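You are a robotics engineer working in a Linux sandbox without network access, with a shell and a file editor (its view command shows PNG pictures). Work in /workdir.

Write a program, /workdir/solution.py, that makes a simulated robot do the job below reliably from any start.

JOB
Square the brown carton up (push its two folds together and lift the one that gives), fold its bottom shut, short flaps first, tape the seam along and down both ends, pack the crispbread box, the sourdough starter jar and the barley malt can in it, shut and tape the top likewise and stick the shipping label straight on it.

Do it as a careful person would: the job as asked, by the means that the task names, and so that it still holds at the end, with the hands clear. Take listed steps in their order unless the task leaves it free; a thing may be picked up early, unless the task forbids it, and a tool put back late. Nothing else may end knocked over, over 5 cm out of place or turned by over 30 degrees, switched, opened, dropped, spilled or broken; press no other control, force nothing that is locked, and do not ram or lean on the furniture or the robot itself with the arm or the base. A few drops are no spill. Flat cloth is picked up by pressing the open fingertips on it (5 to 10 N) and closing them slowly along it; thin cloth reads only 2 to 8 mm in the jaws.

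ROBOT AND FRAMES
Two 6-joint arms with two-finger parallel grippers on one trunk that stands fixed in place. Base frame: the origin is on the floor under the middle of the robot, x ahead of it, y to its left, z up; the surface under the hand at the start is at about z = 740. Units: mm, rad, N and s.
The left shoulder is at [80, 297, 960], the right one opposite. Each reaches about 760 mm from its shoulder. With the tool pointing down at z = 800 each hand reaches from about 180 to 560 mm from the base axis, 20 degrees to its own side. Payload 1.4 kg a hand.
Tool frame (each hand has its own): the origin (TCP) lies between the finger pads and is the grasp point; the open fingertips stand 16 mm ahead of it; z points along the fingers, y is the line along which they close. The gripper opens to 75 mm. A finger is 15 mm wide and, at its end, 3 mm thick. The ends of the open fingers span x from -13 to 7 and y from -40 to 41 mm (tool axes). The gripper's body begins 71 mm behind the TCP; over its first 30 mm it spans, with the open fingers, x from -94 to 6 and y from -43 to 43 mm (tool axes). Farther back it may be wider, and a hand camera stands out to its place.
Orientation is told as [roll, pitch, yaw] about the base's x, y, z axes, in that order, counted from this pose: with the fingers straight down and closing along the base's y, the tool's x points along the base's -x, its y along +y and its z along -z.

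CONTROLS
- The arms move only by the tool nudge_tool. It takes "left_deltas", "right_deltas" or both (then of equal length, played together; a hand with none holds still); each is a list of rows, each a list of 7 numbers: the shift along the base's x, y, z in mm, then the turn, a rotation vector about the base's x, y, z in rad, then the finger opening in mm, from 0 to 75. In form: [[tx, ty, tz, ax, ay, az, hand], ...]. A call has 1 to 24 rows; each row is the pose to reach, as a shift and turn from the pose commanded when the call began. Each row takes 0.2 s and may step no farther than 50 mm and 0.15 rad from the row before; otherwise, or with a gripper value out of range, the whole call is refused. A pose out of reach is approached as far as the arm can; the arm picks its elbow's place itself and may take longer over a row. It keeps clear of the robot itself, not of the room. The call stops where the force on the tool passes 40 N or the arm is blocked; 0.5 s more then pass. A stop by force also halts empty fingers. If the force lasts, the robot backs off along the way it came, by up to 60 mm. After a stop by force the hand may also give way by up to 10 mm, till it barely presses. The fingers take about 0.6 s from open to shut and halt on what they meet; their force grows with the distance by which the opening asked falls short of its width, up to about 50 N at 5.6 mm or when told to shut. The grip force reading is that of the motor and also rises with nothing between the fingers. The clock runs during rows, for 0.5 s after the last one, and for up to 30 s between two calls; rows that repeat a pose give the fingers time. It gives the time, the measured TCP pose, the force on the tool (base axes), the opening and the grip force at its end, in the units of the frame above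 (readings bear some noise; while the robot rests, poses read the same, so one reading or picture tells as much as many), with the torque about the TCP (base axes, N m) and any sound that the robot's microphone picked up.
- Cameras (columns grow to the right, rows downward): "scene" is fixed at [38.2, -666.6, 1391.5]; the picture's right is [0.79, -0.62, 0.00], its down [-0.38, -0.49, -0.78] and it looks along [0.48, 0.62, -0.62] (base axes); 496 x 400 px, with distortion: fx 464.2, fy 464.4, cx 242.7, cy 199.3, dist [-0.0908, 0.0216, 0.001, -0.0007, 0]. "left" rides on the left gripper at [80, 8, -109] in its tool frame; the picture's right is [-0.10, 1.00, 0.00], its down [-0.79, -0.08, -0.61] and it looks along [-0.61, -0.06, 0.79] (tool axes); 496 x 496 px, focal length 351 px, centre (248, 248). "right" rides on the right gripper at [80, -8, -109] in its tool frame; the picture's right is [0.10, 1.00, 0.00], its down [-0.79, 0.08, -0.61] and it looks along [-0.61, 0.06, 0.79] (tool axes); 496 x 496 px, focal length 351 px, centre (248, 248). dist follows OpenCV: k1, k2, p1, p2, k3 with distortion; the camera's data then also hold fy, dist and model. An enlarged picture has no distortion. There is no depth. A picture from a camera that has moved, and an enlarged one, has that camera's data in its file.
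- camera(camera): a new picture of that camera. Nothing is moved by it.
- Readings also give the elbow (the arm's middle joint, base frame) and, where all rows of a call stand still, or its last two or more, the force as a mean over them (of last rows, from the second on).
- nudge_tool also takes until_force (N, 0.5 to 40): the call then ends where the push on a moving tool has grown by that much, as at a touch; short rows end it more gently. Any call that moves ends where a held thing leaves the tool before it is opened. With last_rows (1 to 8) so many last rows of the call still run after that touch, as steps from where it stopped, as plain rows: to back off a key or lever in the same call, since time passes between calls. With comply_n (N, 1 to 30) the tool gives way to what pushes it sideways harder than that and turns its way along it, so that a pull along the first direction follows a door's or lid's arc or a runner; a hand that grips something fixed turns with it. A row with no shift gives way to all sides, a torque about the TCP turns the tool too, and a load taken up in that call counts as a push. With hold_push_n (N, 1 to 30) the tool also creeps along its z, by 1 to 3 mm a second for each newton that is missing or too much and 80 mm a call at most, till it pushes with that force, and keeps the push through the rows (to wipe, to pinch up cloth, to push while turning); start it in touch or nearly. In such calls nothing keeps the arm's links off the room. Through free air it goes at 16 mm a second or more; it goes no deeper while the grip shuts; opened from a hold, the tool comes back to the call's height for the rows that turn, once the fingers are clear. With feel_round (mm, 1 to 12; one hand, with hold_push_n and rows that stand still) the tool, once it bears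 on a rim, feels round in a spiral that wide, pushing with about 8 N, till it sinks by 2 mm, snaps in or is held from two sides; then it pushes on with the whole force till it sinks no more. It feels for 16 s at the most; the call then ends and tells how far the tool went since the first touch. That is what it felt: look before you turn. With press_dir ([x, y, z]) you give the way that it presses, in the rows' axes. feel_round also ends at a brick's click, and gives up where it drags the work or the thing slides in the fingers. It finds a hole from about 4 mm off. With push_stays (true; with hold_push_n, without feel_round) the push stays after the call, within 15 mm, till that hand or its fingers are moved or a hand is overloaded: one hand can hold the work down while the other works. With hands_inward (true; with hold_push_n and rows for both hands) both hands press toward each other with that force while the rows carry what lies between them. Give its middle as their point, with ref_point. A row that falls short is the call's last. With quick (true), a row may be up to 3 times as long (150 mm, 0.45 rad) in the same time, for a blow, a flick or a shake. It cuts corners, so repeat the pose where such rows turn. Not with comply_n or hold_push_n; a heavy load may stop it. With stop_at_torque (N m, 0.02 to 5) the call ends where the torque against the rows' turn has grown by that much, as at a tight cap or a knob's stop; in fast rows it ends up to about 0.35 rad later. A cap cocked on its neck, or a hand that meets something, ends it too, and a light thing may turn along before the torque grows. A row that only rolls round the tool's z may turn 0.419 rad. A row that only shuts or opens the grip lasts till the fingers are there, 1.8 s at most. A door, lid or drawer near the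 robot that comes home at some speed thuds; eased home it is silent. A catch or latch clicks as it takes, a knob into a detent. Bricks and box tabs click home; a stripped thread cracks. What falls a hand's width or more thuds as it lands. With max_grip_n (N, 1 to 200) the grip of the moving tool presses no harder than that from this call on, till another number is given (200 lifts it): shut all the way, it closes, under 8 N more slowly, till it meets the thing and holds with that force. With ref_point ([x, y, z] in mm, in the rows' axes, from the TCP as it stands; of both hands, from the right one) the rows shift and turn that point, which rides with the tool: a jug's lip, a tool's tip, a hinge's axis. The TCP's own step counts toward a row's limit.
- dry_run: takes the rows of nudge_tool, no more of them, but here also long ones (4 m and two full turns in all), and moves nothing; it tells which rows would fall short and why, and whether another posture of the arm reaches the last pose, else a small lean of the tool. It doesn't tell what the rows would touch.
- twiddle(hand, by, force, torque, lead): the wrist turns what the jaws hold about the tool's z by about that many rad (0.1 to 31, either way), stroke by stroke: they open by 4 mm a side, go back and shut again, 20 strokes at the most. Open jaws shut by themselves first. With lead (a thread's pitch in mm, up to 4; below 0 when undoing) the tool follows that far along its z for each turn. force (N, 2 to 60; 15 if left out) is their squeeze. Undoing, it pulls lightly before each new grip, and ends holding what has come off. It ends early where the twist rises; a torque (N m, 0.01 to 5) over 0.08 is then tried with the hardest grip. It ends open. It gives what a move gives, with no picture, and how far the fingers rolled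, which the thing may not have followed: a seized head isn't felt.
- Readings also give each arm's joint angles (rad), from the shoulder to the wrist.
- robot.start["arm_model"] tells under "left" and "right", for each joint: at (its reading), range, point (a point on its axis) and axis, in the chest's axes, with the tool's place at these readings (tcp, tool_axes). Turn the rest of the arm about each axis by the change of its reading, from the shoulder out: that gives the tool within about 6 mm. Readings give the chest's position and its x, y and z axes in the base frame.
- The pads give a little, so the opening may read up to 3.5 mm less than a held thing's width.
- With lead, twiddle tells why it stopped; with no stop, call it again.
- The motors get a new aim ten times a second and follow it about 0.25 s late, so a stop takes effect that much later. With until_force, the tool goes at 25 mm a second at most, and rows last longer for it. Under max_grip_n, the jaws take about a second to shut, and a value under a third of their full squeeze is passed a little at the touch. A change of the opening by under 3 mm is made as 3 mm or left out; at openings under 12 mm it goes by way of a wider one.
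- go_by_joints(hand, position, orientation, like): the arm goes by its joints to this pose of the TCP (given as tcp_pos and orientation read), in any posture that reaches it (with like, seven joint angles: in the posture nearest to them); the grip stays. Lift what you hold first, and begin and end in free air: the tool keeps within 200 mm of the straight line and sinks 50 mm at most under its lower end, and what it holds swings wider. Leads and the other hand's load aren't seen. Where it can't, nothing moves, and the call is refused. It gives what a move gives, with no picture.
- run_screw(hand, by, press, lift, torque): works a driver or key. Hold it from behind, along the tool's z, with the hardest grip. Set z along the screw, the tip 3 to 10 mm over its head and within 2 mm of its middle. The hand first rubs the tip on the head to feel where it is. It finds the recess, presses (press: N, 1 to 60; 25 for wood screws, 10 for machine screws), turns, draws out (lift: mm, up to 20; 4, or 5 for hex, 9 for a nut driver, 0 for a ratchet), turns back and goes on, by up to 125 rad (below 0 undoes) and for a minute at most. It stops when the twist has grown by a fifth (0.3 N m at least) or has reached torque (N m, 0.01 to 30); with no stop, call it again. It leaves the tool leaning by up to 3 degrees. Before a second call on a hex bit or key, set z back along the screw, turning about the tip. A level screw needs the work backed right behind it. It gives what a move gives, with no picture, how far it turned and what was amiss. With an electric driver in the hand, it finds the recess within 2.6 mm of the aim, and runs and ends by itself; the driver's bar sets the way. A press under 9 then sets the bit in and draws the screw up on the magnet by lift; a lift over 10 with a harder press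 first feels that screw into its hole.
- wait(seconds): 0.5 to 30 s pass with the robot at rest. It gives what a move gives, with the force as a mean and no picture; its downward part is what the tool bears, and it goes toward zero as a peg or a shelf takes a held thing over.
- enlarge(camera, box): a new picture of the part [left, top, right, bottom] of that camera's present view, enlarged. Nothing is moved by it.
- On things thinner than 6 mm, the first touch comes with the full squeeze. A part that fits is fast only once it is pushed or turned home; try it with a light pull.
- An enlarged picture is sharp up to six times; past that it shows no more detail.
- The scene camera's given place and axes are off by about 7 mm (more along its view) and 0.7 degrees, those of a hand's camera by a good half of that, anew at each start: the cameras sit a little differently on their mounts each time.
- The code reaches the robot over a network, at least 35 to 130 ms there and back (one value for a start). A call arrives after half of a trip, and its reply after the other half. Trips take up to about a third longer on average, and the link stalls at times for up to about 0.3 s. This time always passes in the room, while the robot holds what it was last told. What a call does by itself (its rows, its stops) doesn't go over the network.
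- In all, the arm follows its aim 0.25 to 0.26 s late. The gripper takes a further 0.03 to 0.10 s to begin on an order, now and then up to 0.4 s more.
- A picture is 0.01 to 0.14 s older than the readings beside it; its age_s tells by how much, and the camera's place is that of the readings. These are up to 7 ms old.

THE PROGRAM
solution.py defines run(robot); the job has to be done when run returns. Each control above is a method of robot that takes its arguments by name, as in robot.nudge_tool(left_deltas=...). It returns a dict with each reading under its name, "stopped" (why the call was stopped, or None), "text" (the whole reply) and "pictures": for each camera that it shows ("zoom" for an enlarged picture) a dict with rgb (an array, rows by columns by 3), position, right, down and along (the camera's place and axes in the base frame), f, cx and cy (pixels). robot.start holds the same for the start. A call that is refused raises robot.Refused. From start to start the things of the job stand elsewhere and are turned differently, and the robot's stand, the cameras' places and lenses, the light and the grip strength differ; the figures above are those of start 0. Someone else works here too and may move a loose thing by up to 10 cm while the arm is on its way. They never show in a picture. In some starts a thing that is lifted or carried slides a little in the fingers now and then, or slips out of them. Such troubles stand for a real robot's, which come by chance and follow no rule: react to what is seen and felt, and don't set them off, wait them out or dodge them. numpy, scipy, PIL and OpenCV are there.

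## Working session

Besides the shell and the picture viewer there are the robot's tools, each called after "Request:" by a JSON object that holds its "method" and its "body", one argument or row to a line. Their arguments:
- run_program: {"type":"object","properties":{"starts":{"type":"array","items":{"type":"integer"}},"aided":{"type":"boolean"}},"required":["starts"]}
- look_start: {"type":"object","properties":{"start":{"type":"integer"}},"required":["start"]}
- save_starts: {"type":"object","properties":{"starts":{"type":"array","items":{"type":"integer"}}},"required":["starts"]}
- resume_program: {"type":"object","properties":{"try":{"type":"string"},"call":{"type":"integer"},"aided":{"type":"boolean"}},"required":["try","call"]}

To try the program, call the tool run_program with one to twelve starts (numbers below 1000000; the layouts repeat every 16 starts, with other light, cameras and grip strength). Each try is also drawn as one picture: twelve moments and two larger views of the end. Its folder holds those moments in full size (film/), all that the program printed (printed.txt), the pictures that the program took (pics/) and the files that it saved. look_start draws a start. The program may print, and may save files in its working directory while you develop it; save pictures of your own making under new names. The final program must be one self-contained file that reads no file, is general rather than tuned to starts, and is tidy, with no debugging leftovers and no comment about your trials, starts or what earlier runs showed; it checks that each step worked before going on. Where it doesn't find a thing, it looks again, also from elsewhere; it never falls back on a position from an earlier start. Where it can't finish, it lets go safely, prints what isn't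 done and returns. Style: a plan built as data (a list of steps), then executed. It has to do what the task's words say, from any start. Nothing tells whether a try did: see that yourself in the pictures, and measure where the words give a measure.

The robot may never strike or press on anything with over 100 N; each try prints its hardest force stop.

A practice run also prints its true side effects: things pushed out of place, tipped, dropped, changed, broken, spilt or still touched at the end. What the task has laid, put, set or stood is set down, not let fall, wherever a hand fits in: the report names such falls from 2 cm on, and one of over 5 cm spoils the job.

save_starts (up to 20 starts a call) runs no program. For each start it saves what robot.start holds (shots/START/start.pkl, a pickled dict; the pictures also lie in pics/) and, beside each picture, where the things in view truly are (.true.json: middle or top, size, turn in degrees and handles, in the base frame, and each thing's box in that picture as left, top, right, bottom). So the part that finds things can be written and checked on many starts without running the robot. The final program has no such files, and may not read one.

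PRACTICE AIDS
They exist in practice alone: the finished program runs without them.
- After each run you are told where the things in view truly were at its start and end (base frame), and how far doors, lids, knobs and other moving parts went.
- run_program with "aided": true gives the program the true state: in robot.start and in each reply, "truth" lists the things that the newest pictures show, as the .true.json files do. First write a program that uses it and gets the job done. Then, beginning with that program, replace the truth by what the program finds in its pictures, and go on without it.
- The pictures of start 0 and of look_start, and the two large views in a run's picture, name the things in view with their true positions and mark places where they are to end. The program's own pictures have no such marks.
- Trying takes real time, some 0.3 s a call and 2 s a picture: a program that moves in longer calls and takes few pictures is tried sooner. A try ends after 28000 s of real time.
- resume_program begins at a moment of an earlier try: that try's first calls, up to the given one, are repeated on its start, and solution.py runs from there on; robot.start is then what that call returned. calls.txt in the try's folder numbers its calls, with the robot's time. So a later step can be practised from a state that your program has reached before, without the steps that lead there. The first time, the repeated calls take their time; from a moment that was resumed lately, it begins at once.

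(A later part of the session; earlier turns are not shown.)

```bash
cd /workdir; grep -v " true " runs/113_start114/log.txt | cut -c1-200
```

```text
== step 50 after call 99 clock 184.5 real 0 probe
[100]  l tip=[402.9 100.7 982.0] e=[-1.9 -0.4 -0.1] eR=[0.2 0.1 -0.5] F=[2.8 -1.9 0.9] gap=0.0
[100]  r tip=[399.0 -76.8 964.5] e=[1.2 -1.6 0.7] eR=[-0.3 -0.3 -0.1] F=[5.2 1.3 2.0] gap=0.0
[104] see carton [462.4 17.3 818.4] yaw -89.6 fold 88 flaps [[0, 0, 0, 0], [0, 0, 0, 0]] | err [-0.6 0.4 0.1] 0.4deg fold 88  m=0.90 moved 0
29
[105] l [427.7 148.8 825.2] Fy 0.8 r [431.1 -117.3 824.8] Fy -0.8 | on [-132.0 -35.3 6.8] [134.1 -31.9 6.4] fold 88 ex[   0 -100    0] ey[100   0   0]
[105]  l tip=[428.0 150.1 825.6] e=[-2.9 -0.4 -1.6] eR=[-0.2 0.7 -0.1] F=[-0.1 0.8 2.7] gap=0.0
[105]  r tip=[431.5 -118.3 825.1] e=[-1.5 -1.7 -2.0] eR=[-0.1 0.6 0.0] F=[0.2 -0.8 2.4] gap=0.0
[107] l [425.9 133.0 822.9] Fy 1.8 r [429.3 -102.3 822.1] Fy -3.0 | on [-116.1 -37.1 4.6] [119.2 -33.7 3.8] fold 88 ex[   0 -100    0] ey[100   0   0]
[107]  l tip=[425.9 133.3 822.5] e=[-5.1 -6.3 0.3] eR=[-0.7 0.7 -0.9] F=[-2.0 1.8 1.7] gap=0.0
[107]  r tip=[429.1 -102.7 821.6] e=[-3.7 2.9 -0.7] eR=[0.4 0.5 0.6] F=[-3.4 -3.0 2.8] gap=0.0
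[109] l [430.2 130.1 823.5] Fy 6.8 r [434.1 -99.1 823.3] Fy -9.1 | on [-114.1 -36.6 5.2] [115.0 -35.0 5.0] fold 87 ex[   1 -100    0] ey[100   1   0]
[109]  l tip=[430.2 130.8 822.8] e=[-1.1 -1.2 0.6] eR=[-0.1 0.2 -0.1] F=[-5.1 6.8 3.8] gap=0.0
[109]  r tip=[434.2 -99.7 822.8] e=[1.3 -1.9 0.4] eR=[0.1 -0.2 -0.2] F=[-3.4 -9.1 2.9] gap=0.0
[111] l [430.7 130.7 822.7] Fy 6.7 r [434.5 -99.9 822.8] Fy -8.1 | on [-114.5 -36.2 4.3] [116.1 -34.6 4.4] fold 86 ex[   1 -100    0] ey[100   1   0]
[111]  l tip=[430.7 130.7 822.7] e=[-0.6 -1.2 0.5] eR=[-0.1 0.2 -0.1] F=[-4.3 6.7 2.0] gap=0.0
[111]  r tip=[434.5 -99.9 822.8] e=[1.6 -2.0 0.4] eR=[-0.0 -0.2 -0.4] F=[-4.3 -8.1 2.3] gap=0.0
[113] l [436.8 133.1 840.6] Fy 3.8 r [436.3 -98.1 840.3] Fy -3.3 | on [-114.6 -38.0 5.6] [116.6 -33.8 5.7] fold 86 ex[  -2 -100    0] ey[ 99  -2 -11]
[113]  l tip=[437.0 131.6 840.2] e=[5.2 -0.5 3.7] eR=[0.0 -1.5 0.4] F=[0.4 3.8 -3.8] gap=0.0
[113]  r tip=[436.3 -96.5 839.8] e=[3.0 1.3 3.4] eR=[0.2 -1.3 0.2] F=[-0.3 -3.3 -3.0] gap=0.0
[115] l [432.4 131.3 851.1] Fy 3.5 r [431.9 -96.9 850.2] Fy -4.6 | on [-113.1 -36.4 4.9] [115.0 -34.6 4.3] fold 86 ex[  -1 -100    0] ey[ 98  -1 -18]
[115]  l tip=[432.4 131.3 851.1] e=[0.6 -0.7 1.0] eR=[-0.1 -0.3 0.0] F=[-1.2 3.5 -3.4] gap=0.0
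[115]  r tip=[431.9 -96.9 850.2] e=[-1.4 0.8 0.1] eR=[0.3 0.0 0.2] F=[-1.7 -4.6 -4.3] gap=0.0
[117] l [436.6 131.6 865.7] Fy 3.8 r [434.5 -96.5 864.7] Fy -4.1 | on [-113.5 -38.1 5.2] [114.6 -35.2 5.0] fold 85 ex[  -2 -100    0] ey[ 96  -2 -27]
[117]  l tip=[436.6 131.6 865.7] e=[4.5 -0.4 1.5] eR=[0.2 -1.0 0.1] F=[-0.5 3.8 -4.2] gap=0.0
[117]  r tip=[434.5 -96.5 864.7] e=[0.9 1.3 0.5] eR=[0.1 -0.9 0.1] F=[-0.3 -4.1 -3.9] gap=0.0
[119] l [436.5 132.4 877.7] Fy 3.4 r [436.7 -95.8 879.9] Fy -4.5 | on [-113.1 -37.3 4.3] [115.0 -35.6 5.2] fold 85 ex[  -1 -100    1] ey[ 93  -1 -37]
[119]  l tip=[436.6 132.4 878.3] e=[4.2 0.3 0.1] eR=[0.3 -1.3 0.4] F=[-3.8 3.4 -1.1] gap=0.0
[119]  r tip=[436.9 -95.8 880.5] e=[3.1 2.0 2.3] eR=[0.2 -0.9 0.3] F=[-4.9 -4.5 -1.3] gap=0.0
[121] l [437.4 131.9 893.9] Fy 4.1 r [435.6 -96.1 892.9] Fy -5.3 | on [-113.9 -38.1 5.7] [114.1 -36.8 5.0] fold 85 ex[  -1 -100    0] ey[ 87  -1 -49]
[121]  l tip=[437.4 131.9 893.9] e=[4.8 -0.2 1.7] eR=[0.0 -1.3 0.3] F=[-5.4 4.1 -0.6] gap=0.0
[121]  r tip=[435.6 -96.1 892.9] e=[1.6 1.7 0.7] eR=[0.1 -1.0 0.2] F=[-5.6 -5.3 -1.6] gap=0.0
[123] l [434.8 131.6 906.3] Fy 4.8 r [433.6 -96.4 905.4] Fy -5.2 | on [-113.4 -38.7 5.5] [114.6 -36.8 5.4] fold 85 ex[  -1 -100    0] ey[ 80  -1 -60]
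[123]  l tip=[434.8 131.6 906.3] e=[2.3 -0.4 0.1] eR=[0.1 -0.8 0.2] F=[-5.6 4.8 -1.6] gap=0.0
[123]  r tip=[433.6 -96.4 905.4] e=[-0.3 1.3 -0.8] eR=[0.1 -0.1 0.3] F=[-6.1 -5.2 -1.9] gap=0.0
[125] l [437.4 131.4 921.7] Fy 4.5 r [435.3 -96.8 920.6] Fy -5.0 | on [-113.1 -39.3 6.5] [115.1 -37.5 5.9] fold 85 ex[  -1 -100    0] ey[ 63  -1 -77]
[125]  l tip=[437.5 131.4 921.7] e=[4.7 -0.6 1.3] eR=[0.1 -1.3 0.2] F=[-4.8 4.5 -1.8] gap=0.0
[125]  r tip=[435.3 -96.8 920.6] e=[1.1 1.1 0.2] eR=[-0.1 -1.0 0.1] F=[-7.2 -5.0 -1.7] gap=0.0
[127] l [436.6 132.0 934.2] Fy 3.3 r [436.3 -96.2 934.8] Fy -3.6 | on [-112.7 -46.7 10.0] [115.5 -44.8 7.5] fold 85 ex[   1 -100    1] ey[-39  -1 -92]
[127]  l tip=[436.6 131.9 934.3] e=[3.9 -0.1 -0.4] eR=[0.2 -0.8 0.3] F=[-6.1 3.3 -1.6] gap=0.0
[127]  r tip=[436.3 -96.2 934.9] e=[2.1 1.5 0.2] eR=[0.2 -0.9 0.1] F=[-5.7 -3.6 -1.9] gap=0.0
[129] l [433.2 131.2 940.9] Fy 4.4 r [432.6 -95.9 941.3] Fy -4.3 | on [-112.1 -44.5 12.3] [114.9 -42.7 7.3] fold 79 ex[   2 -100    1] ey[  -4   -1 -100]
[129]  l tip=[433.2 131.1 940.9] e=[0.7 -0.8 -0.8] eR=[-0.0 0.0 0.2] F=[-5.6 4.4 -2.4] gap=0.0
[129]  r tip=[432.6 -95.9 941.3] e=[-1.3 1.9 -0.4] eR=[0.3 0.3 0.2] F=[-7.0 -4.3 -3.0] gap=0.0
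[131] l [432.4 131.4 941.1] Fy 3.2 r [431.8 -95.9 941.4] Fy -4.7 | on [-112.3 -44.6 11.9] [114.9 -42.7 6.8] fold 79 ex[   2 -100    1] ey[  -1   -1 -100]
[131]  l tip=[432.4 131.4 941.1] e=[-0.1 -0.6 -0.6] eR=[0.1 0.3 0.2] F=[-6.1 3.2 -2.3] gap=0.0
[131]  r tip=[431.8 -95.9 941.4] e=[-2.1 1.8 -0.4] eR=[0.3 0.5 0.3] F=[-6.8 -4.7 -2.6] gap=0.0
[133] l [432.5 131.4 941.2] Fy 3.6 r [431.9 -95.8 941.5] Fy -3.9 | on [-112.3 -44.7 12.0] [114.9 -42.8 6.9] fold 79 ex[   2 -100    1] ey[  -1   -1 -100]
[133]  l tip=[432.5 131.4 941.2] e=[0.0 -0.6 -0.5] eR=[0.1 0.3 0.2] F=[-6.2 3.6 -2.0] gap=0.0
[133]  r tip=[431.9 -95.8 941.5] e=[-2.0 1.8 -0.3] eR=[0.4 0.4 0.3] F=[-6.0 -3.9 -2.6] gap=0.0
== step 51 after call 134 clock 208.9 real 49 END
```

```bash
cd /workdir; ls; wc -l src/*.py; cat src/70_carton.py
```

```text
dev
pics
runs
shots
solution.py
src
src_083
src_088
src_101
src_105
src_106
src_112
start0
tmp
   249 src/10_geometry.py
   433 src/20_arms.py
   321 src/30_vision.py
   212 src/40_things.py
   266 src/50_bench.py
   133 src/60_goods.py
   282 src/70_carton.py
   169 src/75_flaps.py
   174 src/80_tape.py
    89 src/85_pack.py
   109 src/87_label.py
   104 src/90_plan.py
  2541 total


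# ---------------------------------------------------------------- squaring the carton up

HALF_OPEN = 15.0


def leaning(arms, hand, point, yaw, side, lean=8):
    """Tool axes that lean forward as far as it takes to reach a point with the fingertips."""
    while lean < 45 and arms.room(hand, placed(point, down(yaw, lean, side))) < 0.25:
        lean += 2
    return down(yaw, lean, side)


def lies_ready(carton, site):
    return abs(wrap(carton.pose.yaw + 90)) < 7 and norm((carton.pose.p - site)[:2]) < 18


def flat_shift(arms, carton, site):
    """Stages in which two fingertips take the flat carton by opposite edges toward the site, and its track."""
    askew = wrap(carton.pose.yaw + 90)
    if abs(askew) <= 45:
        across, angle = -185 * X, -askew
    else:
        across = max((125.6 * Y, -125.6 * Y, 185 * X, -185 * X), key=lambda v: (carton.pose.R @ unit(v))[1])
        slant = wrap(bearing(carton.pose.R @ across) - 90)
        angle = float(np.clip(math.copysign(36, askew) - askew, -54 - slant, 54 - slant))
    toward_robot = np.cross(Z, unit(across)) * np.clip(carton.pose.p[0] - 440, 0, 38)
    there = Pose(level(site, carton.pose.p[2]), carton.pose.R)
    poses = [carton.pose, carton.pose.toward(there, 0.5), there] + [there.turned(Z, angle * k / 4) for k in range(1, 5)]

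    def stage(pose, out, height, force, pace):
        ways = {}
        for hand, s in SIDE.items():
            inward = -s * pose.R @ unit(across)
            point = level(pose(s * across + toward_robot) - (2.5 + out) * inward, TABLE + 2 + height)
            R = leaning(arms, hand, point, 0.6 * wrap(bearing(pose.R @ across) - 90), -12 * s)
            at_low_fold = s * across[0] < 0 and not height
            ways[hand] = Way(placed(point, R), 0, force * inward - 1.3 * at_low_fold * Z, pace=pace)
        return ways

    return [stage(poses[0], 14, 50, 0, 30), stage(poses[0], 14, 12, 0, 15), stage(poses[0], 12, 0, 0, 5),
            *[stage(pose, 0, 0, 5, 5 if pose is poses[0] else 9) for pose in poses],
            stage(poses[-1], 10, 2, 0, 5), stage(poses[-1], 16, 60, 0, 15)], [carton.moved(pose) for pose in poses]


def approach(bench, plan, name='carton', leeway=35.0):
    """Brings the hands to the first stage of a plan made for a thing, and makes sure that it is still there."""
    for _ in range(4):
        thing = bench.things[name]
        stages = plan(thing)
        if any(Router(bench.arms, []).clearance(hand, joints_for(hand, way.pose)[0], gap=way.gap) < -8
               for stage in stages for hand, way in stage.items()):
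            raise Trouble(f'the {name} is too near the robot')
        bench.go(stages[0])
        cameras = [hand for hand in stages[0] if not bench.arms.load[hand].weight]
        shift, angle = bench.look(thing, cameras).pose.gap_to(thing.pose)
        if shift + 100 * angle > leeway:
            break
        if shift + 100 * angle < 12:
            return plan(bench.things[name])
    raise Trouble(f'the {name} does not stay put')


def lay_ready(bench):
    """Slides the flat carton to the site, with a fold toward each hand."""
    for _ in range(6):
        if bench.inspect().fold > HALF_OPEN or lies_ready(bench.carton, bench.flat_site):
            return
        stages = approach(bench, lambda carton: flat_shift(bench.arms, carton, bench.flat_site)[0])
        bench.arms.run(*stages[:2])
        bench.arms.settle(*HANDS)
        bench.arms.run(*stages[2:])
        bench.put(flat_shift(bench.arms, bench.carton, bench.flat_site)[1][-1])
    raise Trouble('the flat carton does not come round')


HOOK_GAP = 40.0
LOWER_TIP, UPPER_TIP = TIP - HOOK_GAP / 2 * Y, TIP + HOOK_GAP / 2 * Y


def squaring(carton, height=9.5):
    """Stages: the left fingertips stop one fold, the right ones push the other at that height, lift it and bend it over."""
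    along, middle = heading(carton.pose.yaw), level(carton.sheared(0).pose.p, TABLE)
    axes = {'left': down(carton.pose.yaw + 90, 8, -30), 'right': down(carton.pose.yaw + 90, 8, 30)}

    def stop(out, above, force=0.0, pace=5):
        push = force * along - (1.5 * Z if force else 0)
        return Way(placed(middle - (186 + out) * along + above * Z, axes['left']), 0, push, pace=pace)

    def prise(out, above, force=0.0, pace=4, rest=0):
        point = middle + (185 + out) * along + (height + above) * Z
        return Way(placed(point, axes['right'], LOWER_TIP), HOOK_GAP, -force * along, LOWER_TIP, pace, rest)

    def bend(fold, push=0.0, seat=0.0, above=0.0, pace=6, rest=0):
        wall = cos(fold) * along + sin(fold) * Z
        point = middle + 38 * along + WIDE * wall + (CARD + 2 + above) * Z
        return Way(placed(point, axes['right'], LOWER_TIP), HOOK_GAP, -push * along - seat * wall, LOWER_TIP, pace, rest)

    stages = [{'left': stop(10, 50), 'right': prise(16, 40)}, {'left': stop(8, 14, pace=15), 'right': prise(14, 10, pace=15)},
              {'left': stop(7, 7), 'right': prise(10, 0, rest=1)}, {'left': stop(2, 2), 'right': prise(3, 0)},
              {'left': stop(0, 2, 6), 'right': prise(0, 0, 6, rest=2)},
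              {'left': stop(0, 2, 22), 'right': prise(0, 0, 22, rest=1)},
              {'left': stop(0, 2, 22), 'right': prise(-4, 25, 22, 3)},
              {'left': stop(0, 2, 18), 'right': prise(-11, 48, 18, 4, rest=1)}]
    if carton.fold > HALF_OPEN:
        stages = [{'left': stop(10, 50), 'right': bend(carton.fold, above=45)},
                  {'left': stop(7, 7), 'right': bend(carton.fold, above=10)}, {'left': stop(2, 2), 'right': bend(carton.fold)}]
    stages += [{'left': stop(0, 2, push + seat * cos(fold)), 'right': bend(fold, push, seat)} for fold, push, seat in
               ((35, 6, 7), (48, 5, 6), (60, 4.5, 6), (75, 4, 6), (90, 4, 6), (102, 4, 7)) if fold > carton.fold]
    stages += [{'left': stop(25, 20, pace=10)}, {'left': stop(70, 90, pace=30)}, {'left': stop(90, 170, pace=30)}]
    stages += [{'right': bend(fold, 5.5, 7, rest=3 * (fold > 145))} for fold in (114, 126, 137, 147)]
    stages += [{'right': bend(fold, 0.5, 3, pace=5)} for fold in (136, 125, 113, 102, 92)]
    stages += [{'right': bend(91, above=above, pace=pace)} for above, pace in ((10, 4), (50, 20))]
    return stages


def prise_open(bench):
    """Pushes the folds together till the right one comes up, and gives the stages that follow."""
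    arms, height = bench.arms, 9.5

    def span():
        return norm(arms.tip('left') - arms.pose('right')(LOWER_TIP))

    for _ in range(5):
        stages = approach(bench, lambda carton: squaring(carton, height))
        arms.run(*stages[1:3])
        arms.settle('right')
        arms.run(*stages[3:5])
        if span() < 362:
            height -= 2
        else:
            arms.run(stages[5])
            pushed = span()
            arms.run(*stages[6:8])
            if span() < pushed - 2:
                return stages[8:]
            height += 1.5
        arms.run(*stages[4:2:-1], stages[1])
    raise Trouble('the carton does not open')


def is_square(carton):
    return abs(carton.fold - 90) < 15


def square_up(bench):
    if bench.carton.standing:
        return
    if not is_square(bench.carton):
        bench.arms.run(*(approach(bench, squaring)[1:] if bench.carton.fold > HALF_OPEN else prise_open(bench)))
        bench.inspect(bench.carton.sheared(88).doubting(fold=15))
    if not is_square(bench.carton):
        raise Trouble('the carton is not square')


# ---------------------------------------------------------------- turning it over and round

SEAM = 32.0
# A lying carton has no folded flaps to brace it: a harder squeeze (N) would shear it.
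GENTLE = 5.0


def squeezing(half, point, line, lean, squeeze=0.0, weight=0.0, out=0.0, pace=12, rest=0, roll=0):
    """The stage that has closed fingertips on two walls, `half` to either side of a point on the bearing `line`.

    Rolled fingertips touch with one corner each, so that the carton swings freely between them.
    """
    local, reach = TIP + roll / 2 * X, (half + out) * heading(line)
    return {hand: Way(placed(point + s * reach, down(line - 90, lean, -35 * s) @ turn(Z, -roll * s), local),
                      0, -s * squeeze * heading(line) - weight * Z, local, pace, rest) for hand, s in SIDE.items()}


def leftward(direction):
    """The bearing of a line, taken toward the robot's left."""
    return 90 + wrap(bearing(direction) - 90, 180)


def hold_on(carton):
    """The bearing of the line on which two fingertips take the carton, and half its width there."""
    axis, width = (X, LONG) if abs(carton.pose.R[2, 2]) > 0.7 else (Z, WIDE)
    return leftward(carton.pose.R @ axis), width / 2 + CARD


def tumbling(carton, goal):
    """Stages that tip the carton over away from the robot till it stands, and the carton after each quarter turn.

    Closed fingertips press two walls near the end that is to come up, and the carton swings between them.
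    """
    squeeze = 8.5 if carton.standing else GENTLE
    (across, half), quarters = hold_on(carton), 1 + carton.standing
    stage, depth = functools.partial(squeezing, half), (LONG + WIDE) / 2 + 2 * CARD - half
    turned = [carton.posed(Pose(goal, carton.pose.turned(heading(across), 90 * k).turned(Z, 90 - across).R))
              for k in range(quarters, 0, -1)]
    offset = math.copysign(45 if carton.standing else 36, turned[0].pose.R[2, 1]) * Y
    start, end = carton.pose(offset), turned[0].pose(offset)
    high = TABLE + math.hypot(depth, end[2] - TABLE) + 22
    hold = dict(roll=0 if carton.standing else 14)
    stages = [stage(start + 15 * Z, across, 42, out=32, **hold), stage(start, across, 42, out=12, **hold),
              stage(start, across, 42, squeeze, pace=4, rest=2, **hold)]
    if carton.standing:
        stages += [stage(level(start, high), across, 42, squeeze, pace=8), stage(level(end, high), 90, 42, squeeze, pace=8),
                   stage(level(end, high), 90, 6, squeeze)]
    else:
        stages += [stage(start + 50 * Z, across, 30, squeeze, pace=8, **hold),
                   stage(level(start, high), across, 8, squeeze, pace=8, rest=4, roll=14)]
    stage = functools.partial(stage, line=90, lean=6, roll=14)
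    return stages + [stage(level(end, high), squeeze=squeeze, pace=6, rest=8), stage(end + 6 * Z, squeeze=squeeze, pace=5),
                     stage(end, squeeze=squeeze, weight=1.5, pace=3, rest=1), stage(end, out=8, pace=4),
                     stage(end + 5 * Z, out=35)], turned


def tumble(bench, end_up):
    """Tips the carton over in the air and sets it down with that end up."""
    def is_over():
        return bench.carton.standing and bench.carton.upper_end == end_up

    if not is_over():
        bring_round(bench)
        goal = level(vec(max(455.0, bench.edge + (110 if hold_on(bench.carton)[1] > 100 else 135)), 0), TABLE)
        stages = approach(bench, lambda carton: tumbling(carton, goal)[0])
        landed, *bench.landings = *tumbling(bench.carton, goal)[1], bench.carton
        bench.arms.run(*stages[1:])
        bench.inspect(landed.doubting(fold=5))
    if not is_over():
        raise Trouble('the carton has not gone over')
    bench.landings = []


def sliding(carton, goal, lean):
    """Stages in which closed fingertips take the carton by two walls and slide it to the goal pose."""
    def stage(pose, squeeze=0.0, out=0.0, above=0.0, pace=9):
        line, half = hold_on(carton.moved(pose))
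        return squeezing(half, pose.p + (15 * carton.standing + above) * Z, line, lean, squeeze, 0, out, pace)

    press = 6 if carton.standing else GENTLE
    return [stage(carton.pose, out=32, above=15), stage(carton.pose, out=12), stage(carton.pose, press, pace=4),
            *[stage(carton.pose.toward(goal, share), press) for share in (0.25, 0.5, 0.75, 1)],
            stage(goal, out=8, pace=4), stage(goal, out=35, above=5)]


def swivelling(carton, goal, hand, wall, shift, yaw, lean):
    """Stages in which a hand takes a standing long flap by its edge and slides the carton to the goal pose."""
    hinge = carton.hinge(carton.upper_end, wall)
    grip = Pose(hinge((0, shift, FLAP - 12)), down(bearing(hinge.R[:, 1]) + yaw, lean))
    poses = [carton.pose.toward(goal, share) * carton.pose.inv() * grip for share in (0.25, 0.5, 0.75, 1)]
    ways = [Way(backed_off(grip), 50), Way(grip, 50, pace=12, rest=1), Way(grip, 0, rest=5)]
    ways += [Way(pose.shifted(2 * Z), 0, pace=12) for pose in poses]
    return [{hand: way} for way in ways + [Way(poses[-1], 0, rest=1), Way(poses[-1], 50, rest=4), Way(backed_off(poses[-1]), 50)]]


def site_for(bench, seam):
    """The carton's pose at the site; lying, it has an end toward the robot."""
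    carton, seam = bench.carton, seam * bench.carton.standing
    R = turn(Z, wrap(seam + 90 - hold_on(carton)[0], 180)) @ carton.pose.R
    return Pose(level(bench.site + 40 * cos(seam) * Y, carton.pose.p[2]), R)


def at_site(bench, seam=SEAM):
    goal, exact = site_for(bench, seam), bench.carton.standing and seam == SEAM
    shift = (bench.carton.pose.p - goal.p) * (1, 1 if bench.carton.standing else 0.25, 0)
    return norm(shift) < (25 if exact else 35) and bench.carton.pose.gap_to(goal)[1] < (0.11 if exact else 0.22)


def bring_round(bench, seam=SEAM):
    """Brings the carton to the site, with its long walls on the bearing `seam`, unless it is there."""
    for _ in range(4):
        if at_site(bench, seam):
            return
        carton, goal = bench.carton, site_for(bench, seam)
        can_pinch = carton.standing and carton.upper_flaps[LONG_WALLS].max() < 20
        if can_pinch and max(abs(hold_on(carton)[0] - 90), seam) > 50:
            hand, *hold = max(itertools.product(HANDS, LONG_WALLS, (-70, -35, 0, 35, 70), (0, 180), (15, 28, 42)), key=lambda choice: min(
                40.0, bench.ease(swivelling(carton, goal, *choice), ['carton'])) - 0.03 * abs(choice[2]))
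            bench.go({OTHER[hand]: HOME[OTHER[hand]]})
            stages = approach(bench, lambda seen: swivelling(seen, goal, hand, *hold))
        else:
            lean = max((30, 20, 42, 10), key=lambda slant: min(25.0, bench.ease(sliding(carton, goal, slant), ['carton'])))
            stages = approach(bench, lambda seen: sliding(seen, goal, lean))
        bench.arms.run(*stages[1:])
        bench.inspect(bench.carton.moved(goal).doubting(fold=5))
    raise Trouble('the carton does not come round')
```

```bash
cd /workdir; cat src/87_label.py; cat dev/exp.py; echo ------; cat dev/exp_full.py
```

```text
# ---------------------------------------------------------------- the label

LABEL = Thing('shipping label', FEEDER.shapes[1:], (-57, -38, 0), (57, 38, 1), 180)
HANGING_LABEL = Load(balls=[(x, 0, z, 26) for x in (-20, 20) for z in (30, 60, 90)])
# Where the fingertips go, along the label and above it, as they lay it down from its far end on.
LAYING = ((-24, 85), (-26, 55), (-32, 40), (-38, 25), (-41, 15), (-42, 8))
CROOKED = 7.0


def at_label(pose, swing, along, height, gap=None, tilt=18, roll=0, pace=7):
    """The Way that has the left hand's jaws over and under the near end of a label with that pose."""
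    R = pose.R @ turn(Y, tilt) @ turn(X, roll) @ tool_axes(heading(swing), Y)
    return {'left': Way(placed(pose((along, 0, height)), R), gap, pace=pace)}


def take_label(bench):
    """Pinches the end that stands out from the feeder and peels the label off."""
    def pinch(feeder, roll, swing, tilt):
        stations = ((-80, 55, 40), (-76, 4 + tilt / 6, 40), (-42, 4 + tilt / 6, 40), (-36, 25, 0), (-22, 100, 0))
        return [at_label(feeder.pose, swing, *station, tilt, roll, 10) for station in stations]

    def plan(feeder):
        slants = itertools.product((0, -12), (0, -15, -30), (14, 18, 10, 22, 26, 30, 36))
        return max((pinch(feeder, *slant) for slant in slants), key=lambda stages: min(15, bench.ease(stages, [feeder.name])))

    arms = bench.arms
    bring_round(bench)
    bench.go({'right': HOME['right']})
    stages = approach(bench, plan, FEEDER.name, math.inf)
    arms.run(*stages[1:3])
    bench.held['left'] = LABEL.moved(arms.aim('left').inv() * bench.things[FEEDER.name].pose)
    arms.load['left'] = HANGING_LABEL
    arms.grip(['left'], 0)
    arms.run(*stages[3:])


def label_waits(bench):
    """Whether the scene camera shows the label still on the feeder."""
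    feeder = bench.things[FEEDER.name]
    spots = feeder.pose(np.array([(x, y, 0) for x in range(0, 50, 8) for y in range(-28, 29, 8)]))
    return np.mean(bench.eyes.shade(bench.views(feeder, []), spots, 'pale') > 0.5) > 0.4


def label_spot(carton):
    """Lengthwise on the left long flap."""
    return carton.lid() * lying(0, -33, 0, 180)


def label_miss(bench, hands):
    """The pose of the label on the lid in the axes of its spot, or None where it is not seen."""
    label = LABEL.moved(label_spot(bench.carton))
    found = bench.measure(label, bench.views(label, hands))
    return found and label.pose.inv() * found.pose


def label_on_carton(bench):
    bench.inspect()
    return label_miss(bench, HANDS)


def on_label(pose, hand, along, across, height, force=0.0):
    """The Way that has closed fingertips on the label."""
    R, low = (down(pose.yaw + 88, 45, -20), 7) if hand == 'right' else (down(pose.yaw - 20, 15), 2)
    return {hand: Way(placed(pose((along, across, height + low)), R), 0, -force * Z, pace=9, rest=2 * (force > 0))}


def lay_label(bench):
    """Lays the label on lightly, so that it can still be put right, and presses its far end before letting go."""
    arms = bench.arms
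    if 'left' not in bench.held:
        if not label_waits(bench) and label_on_carton(bench):
            return
        take_label(bench)
    swing = math.degrees(math.asin(bench.held['left'].pose.R[2, 1]))
    approach(bench, lambda carton: [at_label(label_spot(carton), swing, -24, 110)], leeway=math.inf)
    aim = spot = label_spot(bench.carton)
    for tries_left in (1, 0):
        arms.run(*[at_label(aim, swing, *station) for station in LAYING])
        miss = label_miss(bench, ['left'])
        if miss is None and label_waits(bench):
            bench.release('left')
            raise Trouble('the fingers have missed the label')
        if not tries_left or miss is None or abs(miss.yaw) < CROOKED:
            break
        arms.run(*[at_label(aim, swing, *station) for station in (*LAYING[::-1], (-24, 130))])
        aim = aim.turned(Z, -miss.yaw)
    bench.go(on_label(spot, 'right', 42, -8, 35))
    arms.run(on_label(spot, 'right', 42, -8, 5), on_label(spot, 'right', 42, -8, 0, 6))
    bench.release('left')
    arms.grip(['left'], 14)
    arms.run(at_label(aim, swing, -62, 11), at_label(aim, swing, -76, 13))
    arms.run(on_label(spot, 'right', 42, -8, 5), on_label(spot, 'right', 42, -8, 35))


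def press_label(bench):
    """Dabs the label down all over; a rubbing fingertip would drag the carton along."""
    miss = label_on_carton(bench)
    if miss is None:
        raise Trouble('the label is not on the carton')
    bench.go({'right': HOME['right']})
    approach(bench, lambda carton: [on_label(label_spot(carton) * miss, 'left', 50, 0, 35)])
    pose = label_spot(bench.carton) * miss
    dabs = [(way * along, across) for way, across in ((-1, 0), (1, 25), (-1, -25)) for along in range(-48, 49, 16)]
    bench.arms.run(*[on_label(pose, 'left', *dab, *press) for dab in dabs for press in ((8,), (0,), (0, 8), (8,))])
    miss = label_on_carton(bench)
    if miss is None or abs(miss.yaw) > CROOKED:
        raise Trouble('the label is not straight on the carton')
TRIES = 1
def probe(bench):
    goal = level(vec(max(455.0, bench.edge + (110 if hold_on(bench.carton)[1] > 100 else 135)), 0), TABLE)
    stages = approach(bench, lambda carton: tumbling(carton, goal)[0])
    Dev.trace = True; a = bench.arms
    steps = a.spread(stages[1:5])
    print(len(steps))
    for i in range(0, len(steps), 2):
        a.run(*[{h: Way(w.pose, w.gap, w.force, w.at, pace=100) for h, w in s.items()} for s in steps[i:i + 2]])
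        a.call('camera', camera='scene'); box()
def run(robot):
    go_on(robot, '112_start114', 4, [Step('probe', probe)])
------
TRIES = 3
_tumble = tumble
def traced(bench, **kw):
    Dev.trace = kw['end_up'] == BOTTOM
    try: _tumble(bench, **kw)
    finally: Dev.trace = False
PLAN = [s._replace(action=traced) if s.action is _tumble else s for s in PLAN]
def run(robot):
    dev_plan(robot)
```

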